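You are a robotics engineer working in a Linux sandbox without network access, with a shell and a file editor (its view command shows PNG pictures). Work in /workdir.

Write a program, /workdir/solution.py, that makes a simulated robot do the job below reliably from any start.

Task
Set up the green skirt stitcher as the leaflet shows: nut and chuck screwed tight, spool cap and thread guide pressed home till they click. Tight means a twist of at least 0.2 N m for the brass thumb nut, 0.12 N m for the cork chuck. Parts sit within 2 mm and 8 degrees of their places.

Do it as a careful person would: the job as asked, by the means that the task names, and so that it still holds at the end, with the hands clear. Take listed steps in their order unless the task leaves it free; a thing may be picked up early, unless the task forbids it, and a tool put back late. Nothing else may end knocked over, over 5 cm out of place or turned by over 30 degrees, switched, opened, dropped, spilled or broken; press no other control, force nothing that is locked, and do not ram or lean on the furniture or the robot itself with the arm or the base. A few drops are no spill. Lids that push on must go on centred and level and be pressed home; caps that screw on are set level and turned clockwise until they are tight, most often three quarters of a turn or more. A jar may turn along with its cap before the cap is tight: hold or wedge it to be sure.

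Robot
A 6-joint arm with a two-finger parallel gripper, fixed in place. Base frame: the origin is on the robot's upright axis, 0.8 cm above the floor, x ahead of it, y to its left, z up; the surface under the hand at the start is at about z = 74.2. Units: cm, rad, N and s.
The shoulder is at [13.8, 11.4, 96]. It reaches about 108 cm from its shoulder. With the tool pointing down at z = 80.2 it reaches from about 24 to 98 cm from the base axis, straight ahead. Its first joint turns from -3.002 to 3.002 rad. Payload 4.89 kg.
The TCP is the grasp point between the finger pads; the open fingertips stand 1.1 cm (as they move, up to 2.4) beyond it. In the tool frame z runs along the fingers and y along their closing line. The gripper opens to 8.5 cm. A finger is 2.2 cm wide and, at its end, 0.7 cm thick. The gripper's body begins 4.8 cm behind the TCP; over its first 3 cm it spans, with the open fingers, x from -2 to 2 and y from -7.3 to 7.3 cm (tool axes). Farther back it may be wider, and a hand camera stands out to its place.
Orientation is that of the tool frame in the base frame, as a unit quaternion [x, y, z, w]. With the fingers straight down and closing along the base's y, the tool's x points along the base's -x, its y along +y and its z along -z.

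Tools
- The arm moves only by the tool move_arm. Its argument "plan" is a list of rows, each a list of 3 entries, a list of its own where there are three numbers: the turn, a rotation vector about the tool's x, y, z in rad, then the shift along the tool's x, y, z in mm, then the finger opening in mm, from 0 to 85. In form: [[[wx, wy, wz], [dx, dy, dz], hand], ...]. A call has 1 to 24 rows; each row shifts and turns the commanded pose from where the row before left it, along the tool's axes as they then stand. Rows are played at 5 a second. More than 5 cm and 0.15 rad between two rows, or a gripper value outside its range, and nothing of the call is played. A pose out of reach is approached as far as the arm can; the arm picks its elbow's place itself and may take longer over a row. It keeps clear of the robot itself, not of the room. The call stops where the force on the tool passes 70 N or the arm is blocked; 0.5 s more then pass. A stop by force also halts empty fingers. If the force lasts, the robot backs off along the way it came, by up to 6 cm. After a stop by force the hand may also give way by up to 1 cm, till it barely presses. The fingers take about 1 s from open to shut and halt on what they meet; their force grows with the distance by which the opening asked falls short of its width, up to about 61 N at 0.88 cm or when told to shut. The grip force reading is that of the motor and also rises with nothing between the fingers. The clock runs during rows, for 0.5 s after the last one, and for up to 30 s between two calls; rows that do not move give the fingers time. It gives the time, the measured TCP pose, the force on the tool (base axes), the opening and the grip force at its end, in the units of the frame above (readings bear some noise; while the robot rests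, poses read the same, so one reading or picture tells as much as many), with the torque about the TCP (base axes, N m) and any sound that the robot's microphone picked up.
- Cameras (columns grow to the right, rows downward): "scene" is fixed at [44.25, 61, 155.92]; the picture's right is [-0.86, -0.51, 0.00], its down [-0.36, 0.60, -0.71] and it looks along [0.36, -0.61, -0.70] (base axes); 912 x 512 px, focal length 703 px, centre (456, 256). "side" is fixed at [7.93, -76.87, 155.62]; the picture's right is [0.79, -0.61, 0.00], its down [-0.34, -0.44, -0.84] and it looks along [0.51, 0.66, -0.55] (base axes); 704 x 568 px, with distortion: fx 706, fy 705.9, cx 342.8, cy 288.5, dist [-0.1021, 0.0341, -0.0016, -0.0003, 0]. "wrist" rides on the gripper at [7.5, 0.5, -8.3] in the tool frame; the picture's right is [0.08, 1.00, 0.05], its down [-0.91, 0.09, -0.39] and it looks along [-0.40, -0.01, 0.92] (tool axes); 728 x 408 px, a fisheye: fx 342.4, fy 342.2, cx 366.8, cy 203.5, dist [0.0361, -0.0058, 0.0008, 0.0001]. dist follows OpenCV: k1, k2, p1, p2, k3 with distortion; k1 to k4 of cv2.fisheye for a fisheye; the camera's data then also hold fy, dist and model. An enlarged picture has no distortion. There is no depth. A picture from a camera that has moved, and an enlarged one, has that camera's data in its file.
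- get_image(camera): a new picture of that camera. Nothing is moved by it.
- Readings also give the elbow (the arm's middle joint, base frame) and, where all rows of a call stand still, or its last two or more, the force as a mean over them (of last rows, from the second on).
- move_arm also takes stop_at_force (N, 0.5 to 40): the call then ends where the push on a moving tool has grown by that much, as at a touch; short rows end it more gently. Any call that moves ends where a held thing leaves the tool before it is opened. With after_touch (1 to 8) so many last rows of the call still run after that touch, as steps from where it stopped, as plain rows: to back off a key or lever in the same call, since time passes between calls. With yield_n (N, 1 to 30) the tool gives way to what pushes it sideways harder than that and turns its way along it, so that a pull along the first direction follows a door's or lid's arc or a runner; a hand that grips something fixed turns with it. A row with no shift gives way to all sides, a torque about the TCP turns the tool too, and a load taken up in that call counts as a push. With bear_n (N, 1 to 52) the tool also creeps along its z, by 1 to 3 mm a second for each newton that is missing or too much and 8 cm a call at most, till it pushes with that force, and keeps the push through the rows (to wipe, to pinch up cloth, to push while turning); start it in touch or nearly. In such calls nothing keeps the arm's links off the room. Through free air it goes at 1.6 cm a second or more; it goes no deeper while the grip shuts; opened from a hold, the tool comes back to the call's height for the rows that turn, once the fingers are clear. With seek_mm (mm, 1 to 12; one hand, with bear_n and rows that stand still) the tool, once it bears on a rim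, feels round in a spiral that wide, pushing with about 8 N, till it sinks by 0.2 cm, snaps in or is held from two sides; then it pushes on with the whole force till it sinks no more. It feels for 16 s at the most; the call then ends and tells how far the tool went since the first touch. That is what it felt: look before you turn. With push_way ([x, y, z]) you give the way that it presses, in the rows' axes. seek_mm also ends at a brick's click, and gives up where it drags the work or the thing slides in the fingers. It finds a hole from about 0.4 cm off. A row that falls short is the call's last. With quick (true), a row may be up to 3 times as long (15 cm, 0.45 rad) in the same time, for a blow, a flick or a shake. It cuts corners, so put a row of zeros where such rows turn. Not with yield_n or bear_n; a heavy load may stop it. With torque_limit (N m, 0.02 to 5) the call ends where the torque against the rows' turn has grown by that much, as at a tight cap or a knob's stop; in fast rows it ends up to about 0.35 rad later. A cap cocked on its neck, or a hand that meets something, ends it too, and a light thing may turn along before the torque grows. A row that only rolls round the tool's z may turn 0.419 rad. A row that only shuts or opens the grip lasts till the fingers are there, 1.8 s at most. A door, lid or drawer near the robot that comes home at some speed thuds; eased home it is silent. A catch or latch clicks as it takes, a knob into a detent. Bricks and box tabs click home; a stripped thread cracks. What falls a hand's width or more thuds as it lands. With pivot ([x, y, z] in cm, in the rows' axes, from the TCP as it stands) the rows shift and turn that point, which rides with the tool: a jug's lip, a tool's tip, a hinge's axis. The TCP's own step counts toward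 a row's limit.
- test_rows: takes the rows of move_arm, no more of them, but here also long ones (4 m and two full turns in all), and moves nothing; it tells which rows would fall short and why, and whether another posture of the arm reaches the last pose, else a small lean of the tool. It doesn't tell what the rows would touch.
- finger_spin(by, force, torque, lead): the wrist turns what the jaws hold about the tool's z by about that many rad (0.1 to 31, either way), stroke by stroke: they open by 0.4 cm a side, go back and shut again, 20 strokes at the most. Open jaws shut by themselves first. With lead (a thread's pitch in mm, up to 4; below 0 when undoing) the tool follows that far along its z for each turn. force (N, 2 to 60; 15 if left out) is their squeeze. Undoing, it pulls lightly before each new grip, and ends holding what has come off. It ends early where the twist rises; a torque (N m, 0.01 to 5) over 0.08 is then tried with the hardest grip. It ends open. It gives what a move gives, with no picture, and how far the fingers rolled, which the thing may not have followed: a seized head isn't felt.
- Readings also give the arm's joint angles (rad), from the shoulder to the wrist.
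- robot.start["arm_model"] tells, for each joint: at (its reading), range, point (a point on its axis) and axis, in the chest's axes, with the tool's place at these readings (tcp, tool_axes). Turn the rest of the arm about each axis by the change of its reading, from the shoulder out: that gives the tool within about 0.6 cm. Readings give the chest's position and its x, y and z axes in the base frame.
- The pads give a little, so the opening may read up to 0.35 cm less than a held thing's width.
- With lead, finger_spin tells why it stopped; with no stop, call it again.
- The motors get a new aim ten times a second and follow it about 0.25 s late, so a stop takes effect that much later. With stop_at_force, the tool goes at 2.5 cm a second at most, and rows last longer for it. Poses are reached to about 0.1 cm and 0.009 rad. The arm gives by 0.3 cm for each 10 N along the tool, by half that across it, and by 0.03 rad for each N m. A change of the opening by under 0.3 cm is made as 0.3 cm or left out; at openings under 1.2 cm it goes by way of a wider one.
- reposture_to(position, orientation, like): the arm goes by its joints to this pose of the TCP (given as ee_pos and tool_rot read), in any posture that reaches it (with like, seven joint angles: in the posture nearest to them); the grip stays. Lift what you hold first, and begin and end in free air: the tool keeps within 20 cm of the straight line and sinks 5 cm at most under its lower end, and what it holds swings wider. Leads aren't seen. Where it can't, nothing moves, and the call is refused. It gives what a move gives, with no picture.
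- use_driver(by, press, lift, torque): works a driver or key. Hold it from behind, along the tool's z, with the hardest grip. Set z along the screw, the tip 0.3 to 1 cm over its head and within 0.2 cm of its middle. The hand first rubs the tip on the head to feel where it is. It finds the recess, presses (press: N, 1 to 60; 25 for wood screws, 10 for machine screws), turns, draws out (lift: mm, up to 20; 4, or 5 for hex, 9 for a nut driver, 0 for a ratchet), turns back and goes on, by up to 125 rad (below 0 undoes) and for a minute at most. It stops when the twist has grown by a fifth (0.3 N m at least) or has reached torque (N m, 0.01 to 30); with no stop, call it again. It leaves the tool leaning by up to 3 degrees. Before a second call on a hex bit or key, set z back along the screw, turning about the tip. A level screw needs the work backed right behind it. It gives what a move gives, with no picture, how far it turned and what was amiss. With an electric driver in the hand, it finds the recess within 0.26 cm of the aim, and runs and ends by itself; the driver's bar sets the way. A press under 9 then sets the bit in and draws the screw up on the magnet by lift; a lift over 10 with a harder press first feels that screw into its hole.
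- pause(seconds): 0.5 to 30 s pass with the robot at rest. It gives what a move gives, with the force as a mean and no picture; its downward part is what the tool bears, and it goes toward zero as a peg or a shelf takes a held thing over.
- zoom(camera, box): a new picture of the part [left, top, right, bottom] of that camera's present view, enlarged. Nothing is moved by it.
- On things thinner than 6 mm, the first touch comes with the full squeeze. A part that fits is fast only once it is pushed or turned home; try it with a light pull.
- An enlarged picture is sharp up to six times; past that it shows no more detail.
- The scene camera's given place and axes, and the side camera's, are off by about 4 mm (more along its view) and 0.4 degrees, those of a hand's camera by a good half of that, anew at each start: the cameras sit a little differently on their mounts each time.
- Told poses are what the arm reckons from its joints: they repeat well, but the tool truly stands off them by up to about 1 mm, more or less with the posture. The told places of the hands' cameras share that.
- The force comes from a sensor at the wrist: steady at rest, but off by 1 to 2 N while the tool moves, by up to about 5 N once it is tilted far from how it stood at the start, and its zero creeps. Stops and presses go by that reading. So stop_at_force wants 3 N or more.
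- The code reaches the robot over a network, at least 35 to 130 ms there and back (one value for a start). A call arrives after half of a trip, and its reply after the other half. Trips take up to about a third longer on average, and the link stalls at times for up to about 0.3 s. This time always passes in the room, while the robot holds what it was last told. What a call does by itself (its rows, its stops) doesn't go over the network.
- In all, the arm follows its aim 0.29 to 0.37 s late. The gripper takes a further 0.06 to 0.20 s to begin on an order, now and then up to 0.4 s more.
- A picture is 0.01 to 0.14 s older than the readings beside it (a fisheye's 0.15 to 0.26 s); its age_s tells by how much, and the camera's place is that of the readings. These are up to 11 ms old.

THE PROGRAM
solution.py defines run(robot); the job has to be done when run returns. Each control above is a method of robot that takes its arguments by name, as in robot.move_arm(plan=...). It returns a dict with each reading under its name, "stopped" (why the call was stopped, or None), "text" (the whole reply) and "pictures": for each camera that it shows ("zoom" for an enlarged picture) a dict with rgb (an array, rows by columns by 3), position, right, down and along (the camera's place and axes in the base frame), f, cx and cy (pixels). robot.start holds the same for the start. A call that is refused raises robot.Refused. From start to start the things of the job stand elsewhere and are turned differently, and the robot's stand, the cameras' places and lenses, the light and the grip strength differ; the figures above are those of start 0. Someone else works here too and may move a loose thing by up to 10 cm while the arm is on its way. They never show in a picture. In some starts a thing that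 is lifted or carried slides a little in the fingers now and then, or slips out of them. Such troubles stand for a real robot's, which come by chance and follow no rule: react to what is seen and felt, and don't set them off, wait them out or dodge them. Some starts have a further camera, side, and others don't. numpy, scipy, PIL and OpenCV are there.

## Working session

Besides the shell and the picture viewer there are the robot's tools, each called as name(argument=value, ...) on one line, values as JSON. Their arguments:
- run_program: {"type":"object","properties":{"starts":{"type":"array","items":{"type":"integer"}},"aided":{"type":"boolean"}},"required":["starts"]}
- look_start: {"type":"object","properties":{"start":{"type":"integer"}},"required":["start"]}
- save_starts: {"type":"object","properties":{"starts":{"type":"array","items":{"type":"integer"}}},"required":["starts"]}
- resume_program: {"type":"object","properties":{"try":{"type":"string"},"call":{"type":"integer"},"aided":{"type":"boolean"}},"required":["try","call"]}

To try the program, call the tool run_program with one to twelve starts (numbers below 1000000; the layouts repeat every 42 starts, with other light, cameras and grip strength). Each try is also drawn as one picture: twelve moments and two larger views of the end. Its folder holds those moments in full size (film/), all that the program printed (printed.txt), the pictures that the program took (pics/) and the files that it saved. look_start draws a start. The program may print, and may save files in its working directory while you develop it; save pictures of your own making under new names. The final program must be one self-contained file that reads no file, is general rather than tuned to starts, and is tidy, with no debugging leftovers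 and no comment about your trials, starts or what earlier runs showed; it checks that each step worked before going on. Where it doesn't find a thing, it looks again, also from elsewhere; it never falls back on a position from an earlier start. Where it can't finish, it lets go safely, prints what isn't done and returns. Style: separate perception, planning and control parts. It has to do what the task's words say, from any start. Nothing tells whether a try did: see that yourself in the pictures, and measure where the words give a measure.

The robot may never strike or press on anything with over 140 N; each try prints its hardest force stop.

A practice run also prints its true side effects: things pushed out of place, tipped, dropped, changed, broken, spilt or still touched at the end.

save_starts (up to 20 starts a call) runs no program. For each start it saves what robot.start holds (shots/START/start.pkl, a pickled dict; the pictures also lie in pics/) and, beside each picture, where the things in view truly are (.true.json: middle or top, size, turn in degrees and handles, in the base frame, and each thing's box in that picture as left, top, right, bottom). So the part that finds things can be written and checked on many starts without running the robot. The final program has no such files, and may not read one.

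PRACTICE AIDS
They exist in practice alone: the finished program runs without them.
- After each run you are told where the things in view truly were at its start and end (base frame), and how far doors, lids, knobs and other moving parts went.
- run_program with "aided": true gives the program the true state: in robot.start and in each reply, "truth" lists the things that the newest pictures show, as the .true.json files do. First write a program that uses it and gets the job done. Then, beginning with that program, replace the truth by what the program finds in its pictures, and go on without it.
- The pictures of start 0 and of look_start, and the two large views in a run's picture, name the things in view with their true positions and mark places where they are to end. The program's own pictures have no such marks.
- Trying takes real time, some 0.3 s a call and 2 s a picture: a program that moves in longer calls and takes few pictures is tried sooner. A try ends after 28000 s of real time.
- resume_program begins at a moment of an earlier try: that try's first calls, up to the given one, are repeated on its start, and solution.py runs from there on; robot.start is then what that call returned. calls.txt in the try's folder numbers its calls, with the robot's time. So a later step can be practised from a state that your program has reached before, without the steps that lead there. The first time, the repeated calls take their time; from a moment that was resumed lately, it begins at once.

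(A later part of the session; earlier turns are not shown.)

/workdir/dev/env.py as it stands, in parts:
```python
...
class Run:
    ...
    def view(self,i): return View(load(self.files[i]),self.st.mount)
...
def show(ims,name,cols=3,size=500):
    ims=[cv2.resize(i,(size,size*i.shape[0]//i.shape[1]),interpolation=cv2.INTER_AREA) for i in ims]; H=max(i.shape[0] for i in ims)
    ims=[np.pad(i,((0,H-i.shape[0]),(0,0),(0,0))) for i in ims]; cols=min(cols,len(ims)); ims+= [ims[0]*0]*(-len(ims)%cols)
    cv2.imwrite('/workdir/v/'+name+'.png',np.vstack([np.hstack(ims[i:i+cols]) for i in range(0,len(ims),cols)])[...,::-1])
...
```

run_program(starts=[42,48,56,61], aided=true)

```text
start 42: the program ran to its end; ended at 7397 s after 4216 calls; force stops 0; side effects: none; picture: runs/022_start42/film.png
truly, at the start (base frame, cm): spool seat middle [99.3, 1.6, 74.7], turned -141.0 degrees; thread spool middle [103.0, 34.1, 76.9], turned -14.0 degrees; brass pillar middle [90.0, 7.7, 75.7], turned 135.0 degrees; tension disc middle [70.8, -15.2, 76.2], turned 77.0 degrees; tension disc middle [70.7, -21.6, 76.2], turned -101.0 degrees; tension buffer middle [57.6, -14.8, 74.8], turned 166.0 degrees; bronze ring middle [69.6, 10.2, 74.6], turned 180.0 degrees; hand wheel middle [88.5, 25.0, 75.7], turned 179.0 degrees; spool cap middle [65.0, -0.4, 74.9], turned 60.0 degrees; brass thumb nut middle [74.6, -27.6, 74.9], turned -14.0 degrees; thread guide middle [81.4, -21.8, 75.8], turned 123.0 degrees; cork chuck middle [67.5, 17.1, 75.5], turned -127.0 degrees; yellow disc middle [57.5, -23.7, 76.1], turned 46.0 degrees; parts board middle [78.3, -18.6, 75.4], turned -91.0 degrees; steel washer middle [62.7, -28.7, 76.1], turned 46.0 degrees
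truly, at the end (base frame, cm): spool seat middle [82.0, 16.5, 76.3], turned -138.0 degrees; thread spool middle [82.0, 16.6, 79.6], turned 169.0 degrees; brass pillar middle [80.7, 9.8, 77.3], turned 122.0 degrees; tension disc middle [75.6, -1.3, 77.6], turned 57.0 degrees; tension disc middle [80.7, 9.8, 79.0], turned -79.0 degrees; tension buffer middle [57.6, -14.8, 74.8], turned 166.0 degrees; bronze ring middle [78.3, -3.3, 76.2], turned 140.0 degrees; hand wheel middle [78.3, -3.3, 78.1], turned 171.0 degrees; spool cap middle [82.0, 16.6, 83.1], turned 125.0 degrees; brass thumb nut middle [74.6, -27.6, 74.9], turned -14.0 degrees; thread guide middle [81.4, 3.8, 78.9], turned -42.0 degrees; cork chuck middle [78.3, -3.3, 81.4], turned 11.0 degrees; parts board middle [78.3, -18.6, 75.4], turned -91.0 degrees; leaflet middle [114.9, 6.9, 86.5], turned -101.0 degrees; yellow disc middle [57.5, -23.7, 76.1], turned 46.0 degrees; steel washer middle [62.7, -28.7, 76.1], turned 46.0 degrees
tension disc: it is no longer in its place
tension disc: a place can't be looked at
tension disc: a place can't be looked at
tension disc: a place can't be looked at
tension disc: a place can't be looked at
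tension disc: a place can't be looked at
tension disc: a place can't be looked at
tension disc: a place can't be looked at
tension disc: a place can't be looked at
tension disc: a place can't be looked at
tension disc: a place can't be looked at
STUCK the tension disc could not be brought home
The stitcher is set up.

start 48: the program ran to its end; ended at 5111 s after 2757 calls; force stops 0; side effects: kick foot was pushed out of place; picture: runs/022_start48/film.png
truly, at the start (base frame, cm): spool seat middle [45.9, 37.3, 74.5], turned -4.0 degrees; thread spool middle [75.3, 41.5, 76.6], turned -39.0 degrees; brass pillar middle [69.2, 34.0, 75.4], turned -19.0 degrees; tension disc middle [51.6, 15.8, 75.9], turned -70.0 degrees; tension disc middle [52.6, 9.9, 75.9], turned 92.0 degrees; tension buffer middle [65.2, 3.8, 74.6], turned 176.0 degrees; bronze ring middle [53.9, 65.0, 74.4], turned 119.0 degrees; hand wheel middle [69.6, 56.3, 75.4], turned 164.0 degrees; spool cap middle [73.9, 75.2, 74.7], turned 172.0 degrees; brass thumb nut middle [76.9, 6.6, 74.7], turned -95.0 degrees; thread guide middle [80.9, 22.0, 74.7], turned -65.0 degrees; cork chuck middle [44.7, 57.4, 75.3], turned -163.0 degrees; orange wheel middle [49.6, 73.8, 75.8], turned -71.0 degrees
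truly, at the end (base frame, cm): spool seat middle [59.6, 47.8, 76.0], turned -5.0 degrees; thread spool middle [59.7, 47.8, 79.0], turned 7.0 degrees; brass pillar middle [60.8, 41.6, 76.9], turned -14.0 degrees; tension disc middle [60.8, 41.6, 78.5], turned -49.0 degrees; tension disc middle [61.3, 34.1, 75.7], turned 111.0 degrees; tension buffer middle [65.2, 3.8, 74.6], turned 176.0 degrees; bronze ring middle [63.1, 29.5, 75.9], turned 145.0 degrees; hand wheel middle [63.1, 29.6, 77.6], turned 152.0 degrees; spool cap middle [59.7, 47.8, 82.3], turned -74.0 degrees; brass thumb nut middle [76.9, 6.6, 74.7], turned -95.0 degrees; thread guide middle [63.4, 36.6, 78.4], turned -152.0 degrees; cork chuck middle [61.9, 28.9, 79.6], turned -148.0 degrees; rubber foot middle [42.6, 45.7, 75.4], turned 173.0 degrees; parts board middle [59.0, 14.0, 75.2], turned -80.0 degrees; leaflet middle [92.8, 46.2, 87.3], turned -78.0 degrees; orange wheel middle [49.6, 73.8, 75.8], turned -71.0 degrees
spool seat: it does not show between the fingers
tension disc: the fingers were blocked on their way down
tension disc: the fingers were blocked on their way down
tension disc: the fingers were blocked on their way down
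tension disc: it is no longer in its place
tension disc: the fingers were blocked on their way down
tension disc: the fingers were blocked on their way down
tension disc: the fingers were blocked on their way down
tension disc: the fingers were blocked on their way down
tension disc: it is no longer in its place
tension disc: the fingers were blocked on their way down
tension disc: a place can't be looked at
tension disc: a place can't be looked at
tension disc: a place can't be looked at
tension disc: a place can't be looked at
tension disc: a place can't be looked at
tension disc: a place can't be looked at
tension disc: a place can't be looked at
STUCK the tension disc could not be brought home
thread guide: the fingers did not close on the part
cork chuck: a place can't be looked at
cork chuck: a place can't be looked at
cork chuck: a place can't be looked at
cork chuck: a place can't be looked at
cork chuck: a place can't be looked at
cork chuck: a place can't be looked at
cork chuck: a place can't be looked at
cork chuck: a place can't be looked at
cork chuck: a place can't be looked at
STUCK the cork chuck could not be brought home
The stitcher is set up.

start 56: the program ran to its end; ended at 5904 s after 3049 calls; force stops 0; side effects: none; picture: runs/022_start56/film.png
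truly, at the start (base frame, cm): spool seat middle [74.7, 57.4, 75.8], turned -147.0 degrees; thread spool middle [63.7, 46.8, 78.1], turned 96.0 degrees; brass pillar middle [72.6, -5.4, 76.8], turned 55.0 degrees; tension disc middle [58.0, 4.2, 77.4], turned -87.0 degrees; tension disc middle [59.1, -2.1, 77.4], turned -67.0 degrees; tension buffer middle [80.5, 32.3, 75.9], turned 147.0 degrees; bronze ring middle [80.6, 38.3, 75.7], turned 74.0 degrees; hand wheel middle [74.8, 45.6, 76.8], turned 12.0 degrees; spool cap middle [47.9, 46.5, 76.1], turned 45.0 degrees; brass thumb nut middle [82.9, 11.1, 76.1], turned 128.0 degrees; thread guide middle [86.7, 21.0, 76.1], turned -76.0 degrees; cork chuck middle [87.9, 49.7, 76.7], turned 37.0 degrees; yellow disc middle [45.6, -14.5, 77.3], turned 82.0 degrees; steel washer middle [52.7, -15.5, 77.2], turned 82.0 degrees; pink plume middle [41.7, -37.6, 82.1], turned -95.0 degrees; peg board middle [53.2, -15.6, 76.5], turned -98.0 degrees
truly, at the end (base frame, cm): spool seat middle [68.9, 37.2, 77.5], turned -18.0 degrees; thread spool middle [69.0, 37.2, 80.7], turned 15.0 degrees; brass pillar middle [68.4, 30.4, 78.5], turned 87.0 degrees; tension disc middle [64.3, 16.0, 78.8], turned -120.0 degrees; tension disc middle [68.3, 30.4, 80.2], turned -77.0 degrees; tension buffer middle [80.5, 32.3, 75.9], turned 147.0 degrees; bronze ring middle [67.2, 17.2, 77.4], turned 78.0 degrees; hand wheel middle [67.3, 17.2, 79.3], turned 7.0 degrees; spool cap middle [68.9, 37.3, 84.3], turned 166.0 degrees; brass thumb nut middle [82.9, 11.1, 76.1], turned 128.0 degrees; thread guide middle [79.3, 83.8, 76.2], turned 136.0 degrees; cork chuck middle [67.3, 17.2, 82.6], turned 15.0 degrees; parts board middle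 [66.0, 2.4, 76.6], turned -80.0 degrees; leaflet middle [100.8, 23.7, 89.3], turned -95.0 degrees
tension disc: it is no longer in its place
tension disc: it is no longer in its place
tension disc: it is no longer in its place
tension disc: it is no longer in its place
STUCK the tension disc was not found
thread guide: it is out of reach
thread guide: it is out of reach
thread guide: it is out of reach
thread guide: it is out of reach
thread guide: it is out of reach
thread guide: it is out of reach
thread guide: it is out of reach
thread guide: it is out of reach
thread guide: it is out of reach
thread guide: it is out of reach
thread guide: it is out of reach
STUCK the thread guide could not be brought home
The stitcher is set up.

start 61: the program ran to its end; ended at 8269 s after 2674 calls; force stops 0; side effects: none; picture: runs/022_start61/film.png
truly, at the start (base frame, cm): spool seat middle [52.9, 40.7, 74.8], turned 89.0 degrees; thread spool middle [57.7, 45.7, 77.0], turned 154.0 degrees; brass pillar middle [80.2, 7.6, 75.8], turned -77.0 degrees; tension disc middle [56.7, -6.3, 76.3], turned 105.0 degrees; tension disc middle [59.0, -12.1, 76.3], turned -88.0 degrees; tension buffer middle [65.9, -7.1, 75.7], turned -55.0 degrees; bronze ring middle [82.3, 12.5, 74.7], turned 166.0 degrees; hand wheel middle [85.7, 28.2, 75.8], turned -175.0 degrees; spool cap middle [79.0, 33.7, 75.1], turned -23.0 degrees; brass thumb nut middle [59.5, 9.4, 75.1], turned -9.0 degrees; thread guide middle [79.9, 17.3, 75.1], turned 25.0 degrees; cork chuck middle [73.3, 51.6, 75.7], turned 79.0 degrees
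truly, at the end (base frame, cm): 
hand wheel: the fingers were blocked on their way down
hand wheel: the fingers were blocked on their way down
hand wheel: the fingers were blocked on their way down
hand wheel: the fingers were blocked on their way down
hand wheel: the fingers were blocked on their way down
hand wheel: the fingers were blocked on their way down
hand wheel: the fingers were blocked on their way down
hand wheel: the fingers were blocked on their way down
hand wheel: the fingers were blocked on their way down
hand wheel: the fingers were blocked on their way down
hand wheel: the fingers were blocked on their way down
STUCK the hand wheel could not be brought home
tension disc: the fingers did not close on the part
tension disc: the fingers did not close on the part
tension disc: the fingers did not close on the part
tension disc: the fingers did not close on the part
tension disc: the fingers did not close on the part
tension disc: the fingers did not close on the part
tension disc: a place can't be looked at
tension disc: a place can't be looked at
tension disc: a place can't be looked at
tension disc: a place can't be looked at
tension disc: a place can't be looked at
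tension disc: a place can't be looked at
STUCK the tension disc could not be brought home
STUCK the thread guide was not found
The stitcher is set up.
```

```bash
cd /workdir; export OMP_NUM_THREADS=1 && python dev/dig.py 22 | sed -E 's/(survey ){3,}/survey+ /g; s/ free / /g; s/\[[0-9]+s (@[0-9]+) DROP\]/DROP\1/; s/^ +([0-9]+s [a-z]+:).*DROP/\1 DROP/; s/ F\[[^]]*\]//g; s/lean//g' | cut -c1-420
```

```text
## 022_start42
203s ring: DROP@36 loc0.66 G(0.0 w3.03) again0.70 T(c0.32 0.0) hand0.76 post0.64 loc0.64
269s pillar: DROP@46 survey loc0.55 G(0.6 w1.61) again0.45@56 T(c1.78 1.0) hand0.78(ERR  0.04 -0.05  0.01 1/179 @57) post0.76(ERR  0.07 -0.03 -0.   0/180 @58) loc0.76(ERR  0.07 -0.03 -0.   0/180 @58)
359s seat: DROP@62 loc0.74 G(0.2 w4.44) again0.72 T(c0.62 0.2) hand0.71 post0.68 loc0.68
458s wheel: DROP@72 post:NONE@73 post:NONE@74 survey loc0.64 G(0.0 w2.80) again0.63 T(c0.08 0.0) hand0.62 post0.61 loc0.61
913s disc: DROP@90 loc0.71 G(0.0 w2.82) again0.66 T(c0.08 0.0) hand0.71 post0.75 loc0.75
1005s spool: DROP@103 survey loc0.63 G(0.6 w3.83) again0.62 T(c1.50 1.0) hand0.74(ERR  0.09 -0.03 -0.04 0/180 @114) post0.76(ERR  0.07 -0.02 -0.05 0/180 @115) loc0.76(ERR  0.07 -0.02 -0.05 0/180 @115)
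1126s disc: DROP@170 survey+ loc0.47@257(ERR  0.07  0.09 -0.55 11/0 @257) G(0.8 w2.82) again:NONE@258 [1999s @258 tension disc: it is no longer in its place] survey+ [2900s @387 tension disc: a place can't be looked at] survey+ [3713s @501 tension disc: a place can't be looked at] survey+ [4566s @621 tension disc: a place can't be looked at] survey [4642s @630 tension disc: a place can't be looked at] [4649s @630 ten
8673s guide: DROP@1273 loc0.65(ERR  0.11 -0.15 -0.19 85/86 @1276) G(0.0 w1.82) again0.60 loc0.58 G(0.8 w1.82) again0.63 T(c0.85 0.7) hand0.63 post0.67 loc0.67 <snap> post0.78
8861s chuck: DROP@1288 survey loc0.67 G(0.0 w3.63) again0.58 T(c0.08 0.0) hand0.57 post0.59 loc0.59
8954s cap: DROP@1304 loc0.75 G(0.0 w2.82) again0.70 T(c0.08 0.0) hand0.70 SEEK <stopped in row 4: it sank and bears again, or is held from t> hand0.72 post0.85 loc0.85 <snap> post0.74
    [9057s @1312 The stitcher is set up.]
   mins {'loc': 0.47, 'again': 0.45, 'hand': 0.57, 'post': 0.59}
## 022_start48
200s ring: DROP@36 loc0.71 G(0.6 w2.79) again0.62 T(c0.74 0.6) hand0.72 post0.59 loc0.59
274s pillar: DROP@46 loc0.65 G(0.2 w1.49) again0.66 T(c0.14 0.2) hand0.61 post0.72 loc0.72
335s seat: DROP@56 post:NONE@57 post:NONE@58 loc0.58(ERR -12.27 -72.04   0.02 6/0 @64) G(0.0 w4.10) again0.46@65(ERR -12.27 -72.04   0.05 1/0 @65) T(c0.34 0.1) hand0.15@66(ERR  5.72 -7.72  9.89 0/0 @66) [457s @66 spool seat: it does not show between the fingers] survey loc0.70 G(0.0 w4.10) again0.69 T(c0.24 0.0) hand0.75 post0.67 loc0.67
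561s wheel: DROP@82 loc0.69 G(0.0 w2.59) again0.67 T(c0.08 0.0) hand0.56 post0.58 loc0.58
766s disc: DROP@92 loc0.65 G(0.8 w2.61) again0.62 [828s @96 tension disc: the fingers were blocked on their way down] loc0.65 G(0.6 w2.61) again0.71 [856s @100 tension disc: the fingers were blocked on their way down] loc0.60 G(0.6 w2.61) again0.62 [881s @104 tension disc: the fingers were blocked on their way down] loc0.66 G(0.8 w2.61) again:NONE@108 [909s @108 tension disc: it is no longer in its place] loc0.63 G(0
997s spool: DROP@125 survey survey loc0.56 G(0.8 w3.54) again0.59 T(c1.10 0.8) hand0.58(ERR -0.01  0.01 -0.06 1/178 @142) post0.58(ERR -0.05 -0.05 -0.02 1/180 @143) loc0.58(ERR -0.05 -0.05 -0.02 1/180 @143)
   1138s disc: survey loc0.63 G(0.6 w2.61) again0.72 [1248s @159 tension disc: the fingers were blocked on their way down] loc0.62 G(0.8 w2.61) again0.69 [1274s @163 tension disc: the fingers were blocked on their way down] loc0.66 G(0.6 w2.61) again0.66 [1305s @167 tension disc: the fingers were blocked on their way down] loc0.64 G(0.8 w2.61) again:NONE@171 [1327s @171 tension disc: it is no longer in its place] loc
2622s guide: DROP@383 loc0.71 G(0.2 w5.40) again0.60 <stopped in row 2: the held thing left the tool; the commande> [2685s @387 thread guide: the fingers did not close on the part] loc0.71 G(0.4 w1.30) again0.68 T(c2.16 1.0) hand0.69 SEEK hand0.67 T(c2.01 1.0) hand0.69 SEEK <stopped in row 4: it sank and bears again, or is held from t> hand0.69 T(c2.00 1.0) hand0.69 SEEK hand0.61 T(c1.50 0.9) hand0.68 post0.76 loc0.7
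2835s chuck: DROP@404 loc0.67 G(0.0 w2.51) again0.60 loc0.64 G(1.0 w3.35) again0.61 T(c0.65 0.6) hand0.57(ERR  0.01 -0.06  0.02 0/180 @413) post:NONE@414 post:NONE@415 survey+ [3376s @469 cork chuck: a place can't be looked at] survey+ [3774s @520 cork chuck: a place can't be looked at] survey+ [4190s @571 cork chuck: a place can't be looked at] [4204s @571 cork chuck: a place can't be looked at] survey+ [4652s @619 
6032s cap: DROP@779 loc0.68 G(0.8 w2.61) again0.63 loc0.65 G(0.8 w2.61) again0.61 loc0.69(ERR -0.02 -0.02  0.19 90/90 @790) G(0.8 w2.61) again0.72 T(c1.29 0.8) hand0.86 post0.93 loc0.93 <snap  stopped in row 11: the force on the tool changed by as> post0.72
    [6190s @794 The stitcher is set up.]
   mins {'loc': 0.56, 'again': 0.46, 'hand': 0.15, 'post': 0.58}
## 022_start56
270s ring: DROP@36 loc0.67 G(0.0 w3.02) again0.64 T(c0.32 0.0) hand0.80 post0.67 loc0.67
339s pillar: DROP@46 loc0.71 G(0.0 w1.61) again0.69 T(c0.08 0.0) hand0.59 post0.71 loc0.71
422s seat: DROP@56 loc0.78 G(0.0 w4.43) again0.62 T(c0.32 0.0) hand0.75 post0.67 loc0.67
511s wheel: DROP@66 loc0.62 G(0.2 w2.80) again0.61 T(c0.13 0.2) hand0.65 post0.61 loc0.61
700s disc: DROP@76 loc0.70 G(0.0 w2.82) again0.71 T(c0.08 0.0) hand0.76 post0.71 loc0.71
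792s spool: DROP@89 loc0.66 G(0.2 w3.82) again0.65 T(c1.79 1.0) hand0.75 post0.77 loc0.77
   882s disc: survey+ loc0.59(ERR -4.04 -1.21 -1.14 79/0 @230) G(0.8 w2.82) again:NONE@231 [1903s @231 tension disc: it is no longer in its place] survey+ loc0.57(ERR  0.53 -4.31 -2.14 85/0 @303) G(1.0 w2.82) again:NONE@304 [2510s @304 tension disc: it is no longer in its place] survey+ loc0.57(ERR 25.99 13.4  -2.83 42/0 @517) G(0.6 w2.82) again:NONE@518 [4111s @518 tension disc: it is no longer in its place] survey+
   6727s guide: loc0.67 G(0.2 w5.84) again0.67 survey+ loc0.75 [6887s @874 thread guide: it is out of reach] loc0.78 [6910s @877 thread guide: it is out of reach] loc0.78 [6929s @880 thread guide: it is out of reach] loc0.73 [6947s @883 thread guide: it is out of reach] loc0.73 [6965s @886 thread guide: it is out of reach] loc0.78 [6982s @889 thread guide: it is out of reach] loc0.78 [7000s @892 thread guide: it is o
7082s chuck: DROP@908 loc0.61 G(0.0 w3.62) again0.59 T(c0.08 0.0) hand0.56 post0.59 loc0.59
7167s cap: DROP@918 post:NONE@919 post:NONE@920 loc0.61 G(0.8 w2.82) again0.59 loc0.72 G(1.0 w2.82) again0.65 T(c0.79 0.6) hand0.63 post0.73 loc0.73 <snap> post0.87
    [7305s @931 The stitcher is set up.]
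   mins {'loc': 0.57, 'again': 0.55, 'hand': 0.56, 'post': 0.59}
## 022_start61
246s ring: DROP@36 post:NONE@37 post:NONE@38 loc0.63 G(0.6 w2.93) again0.70 T(c0.77 0.6) hand0.68 post0.58 loc0.58
338s pillar: DROP@48 loc0.63 G(0.0 w1.56) again0.66 T(c0.08 0.0) hand0.64 post0.64 loc0.64
402s seat: DROP@58 loc0.60(ERR -0.    0.1   0.07 0/180 @61) G(0.0 w4.30) again0.65(ERR 0.01 0.1  0.02 0/180 @62) T(c0.32 0.0) hand0.64(ERR  0.06  0.04 -0.05 0/180 @63) post0.63(ERR  0.05  0.05 -0.   0/180 @64) loc0.63(ERR  0.05  0.05 -0.   0/180 @64)
476s wheel: DROP@68 survey loc0.70 G(1.0 w2.72) again0.56 [863s @78 hand wheel: the fingers were blocked on their way down] loc0.66 G(0.6 w2.72) again0.63 [919s @82 hand wheel: the fingers were blocked on their way down] loc0.69 G(0.6 w2.72) again0.64 [972s @86 hand wheel: the fingers were blocked on their way down] loc0.64 G(0.6 w2.72) again0.62 [1018s @90 hand wheel: the fingers were blocked on their way down] loc0
13732s disc: DROP@536 loc0.60 G(0.0 w2.74) again0.63 [13780s @540 tension disc: the fingers did not close on the part] loc0.59 G(0.0 w2.74) again0.63 T(c0.08 0.0) hand0.69 post0.70 loc0.70
13827s spool: DROP@550 survey loc0.56 G(0.8 w3.72) again0.53 T(c1.00 0.8) hand0.69 post0.81 loc0.81
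13918s disc: DROP@566 loc0.62 G(0.4 w2.74) again0.65 [13977s @570 tension disc: the fingers did not close on the part] loc0.59 G(0.4 w2.74) again0.52 [14004s @574 tension disc: the fingers did not close on the part] loc0.57 G(0.4 w2.74) again0.62 [14030s @578 tension disc: the fingers did not close on the part] loc0.59 G(0.4 w2.74) again0.54 [14057s @582 tension disc: the fingers did not close on the part] loc0.58 G(
14778s guide: DROP@686 survey+ [15774s @776 STUCK the thread guide was not found] free
15784s cap: DROP@780 loc0.80 G(0.0 w2.74) again0.82 T(c0.08 0.0) hand0.65 post0.80 loc0.80 <snap> post0.68
    [15854s @787 The stitcher is set up.]
   mins {'loc': 0.56, 'again': 0.52, 'hand': 0.64, 'post': 0.58}
```

```bash
cd /workdir/dev && cat > t13.py <<'E'
from env import *
L=[(42,254),(42,258),(48,62),(48,93),(48,96),(48,405),(48,409),(48,413),(61,75),(61,78),(61,567),(61,570)]
ims=[]
for s,i in L:
    im=Run(22,s).view(i).rgb.copy(); cv2.putText(im,f'{s}@{i}',(10,40),0,1.3,(0,255,255),3); ims.append(im)
show(ims,'a',4,470)
E
OMP_NUM_THREADS=1 python t13.py; grep -n "take tension disc" ../runs/022_start56/log.txt; awk '/take tension disc/{n++} n==1' ../runs/022_start56/log.txt | grep "locate (\|DROP\|found_on" | head -5 | cut -c1-150;  awk '/take tension disc/{n++} n==1' ../runs/022_start42/log.txt | grep "locate (\|DROP\|found_on" | head -5 | cut -c1-150; awk '/take thread guide/{n++} n==1' ../runs/022_start56/log.txt | head -32 | grep -v pic | cut -c1-200
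```

```text
423: 700  > take tension disc
560: 882  > take tension disc
 715   < locate (<disc [57.96  4.25 77.44] ax[-0. -0.  1.] m0.71 ERR[-0.04  0.05  0.04] tilt 0/0>, (View, View, View))
 733   PRINT DROP
 761   < locate (<disc [59.1  -2.1  77.46] ax[0. 0. 1.] m0.70 ERR[-0.    0.    0.06] tilt 0/0>, (View, View, View))
 792    = found_on_post  -> <disc [68.36 30.43 80.22] ax[-0.  0.  1.] m0.71 ERR[0.06 0.03 0.02] tilt 0/0>
 792   < locate (<disc [68.36 30.43 80.22] ax[-0.  0.  1.] m0.71 ERR[0.06 0.03 0.02] tilt 0/0>, (View))
 925   < locate (<disc [ 70.85 -15.18  76.19] ax[0. 0. 1.] m0.70 ERR[ 0.05  0.02 -0.01] tilt 0/0>, (View, View, View))
 940   PRINT DROP
 972   < locate (<disc [ 70.7  -21.62  76.23] ax[-0.  0.  1.] m0.71 ERR[-0.   -0.02  0.03] tilt 0/0>, (View, View, View))
1005    = found_on_post  -> <disc [80.75  9.79 79.04] ax[-0.  0.  1.] m0.75 ERR[ 0.05 -0.01  0.04] tilt 0/0>
1005   < locate (<disc [80.75  9.79 79.04] ax[-0.  0.  1.] m0.75 ERR[ 0.05 -0.01  0.04] tilt 0/0>, (View))
6727  > take thread guide
6727   > locate thread guide
6729    . move 20  t 5346.4 [85.64, 21.13, 92.75] F [1.8, 0.4, 0.1] Tz 0.02 w 8.53 0.0 j6 0.0   
6731    . move 1  t 5348.9 [88.84, 23.03, 92.94] F [1.6, 0.1, -0.1] Tz 0.02 w 8.53 0.2 j6 0.019   
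6733    . move 1  t 5351.3 [89.1, 19.54, 93.02] F [1.5, 0.6, 0.2] Tz 0.01 w 8.53 0.0 j6 -0.021   
6740   < locate (<guide [86.69 20.94 76.22] ax[0.89 0.45 0.06] m0.67 ERR[-0.01 -0.06  0.12] tilt 86/87>, (View, View, View))
6743   = grasp  -> (Pose([86.33 21.35 77.61] z[-0.13  0.15 -0.98] x[-0.65  0.73  0.2 ]), Grip(<guide [-0.8   0.    1.25] ax[0. 1. 0.] m1.00> w5.84))
6747   . move 8  t 5361.0 [86.29, 21.3, 81.36] F [2.3, 0.1, -0.3] Tz 0.07 w 6.91 0.0 j6 0.888   
6748   . move 1  t 5362.0 [86.37, 21.34, 80.7] F [2.1, 0.0, -0.5] Tz 0.06 w 6.91 0.1 j6 0.885   
6749   = seen_again  -> <guide [86.68 20.94 76.18] ax[0.89 0.45 0.07] m0.67 ERR[-0.02 -0.06  0.08] tilt 86/87>
6750   . move 3 {'stop_at_force': 6.0} t 5364.9 [86.35, 21.4, 80.05] F [2.1, 0.0, 0.2] Tz 0.07 w 6.91 0.1 j6 0.885   
6750   > lower 2.48
6752    . move 12 {'stop_at_force': 6.0} t 5368.1 [86.31, 21.33, 77.62] F [1.7, 0.1, -0.2] Tz 0.06 w 6.91 0.0 j6 0.885   
6752   < lower 0.00
6752   > close_on 5.84
6754    . move 2  t 5370.4 [86.31, 21.33, 77.64] F [1.7, -0.1, -0.3] Tz 0.06 w 5.92 27.7 j6 0.885   
6754   > free_hand 
6755    . move 3  t 5371.9 [86.35, 21.34, 87.4] F [1.9, -0.3, -1.0] Tz 0.04 w 5.92 27.1 j6 0.885   
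6758    . move 14  t 5375.5 [72.8, 41.84, 87.58] F [1.9, 0.0, -0.7] Tz 0.03 w 5.92 27.2 j6 0.49   
6759    . move 3  t 5376.9 [69.03, 45.38, 87.6] F [1.7, -0.1, -0.1] Tz 0.02 w 7.28 0.2 j6 0.401   
6761    . move 3  t 5378.7 [69.01, 45.38, 87.61] F [1.8, 0.3, -0.1] Tz 0.02 w 5.27 0.1 j6 0.4   
6762    . move 2  t 5380.1 [69.02, 45.38, 87.61] F [2.2, 0.1, -0.1] Tz 0.03 w 6.39 0.0 j6 0.401   
6762    . move 2  t 5381.3 [69.01, 45.37, 90.52] F [1.9, 0.3, -0.4] Tz 0.03 w 6.39 0.1 j6 0.401   
6762   > locate thread guide
6763    . move 4  t 5382.9 [68.83, 45.28, 93.11] F [1.8, 0.2, -0.3] Tz 0.01 w 8.49 0.1 j6 0.003   
6765    . move 1  t 5385.5 [70.75, 48.16, 93.03] F [1.6, 0.5, 0.2] Tz 0.02 w 8.49 0.0 j6 0.019   
```

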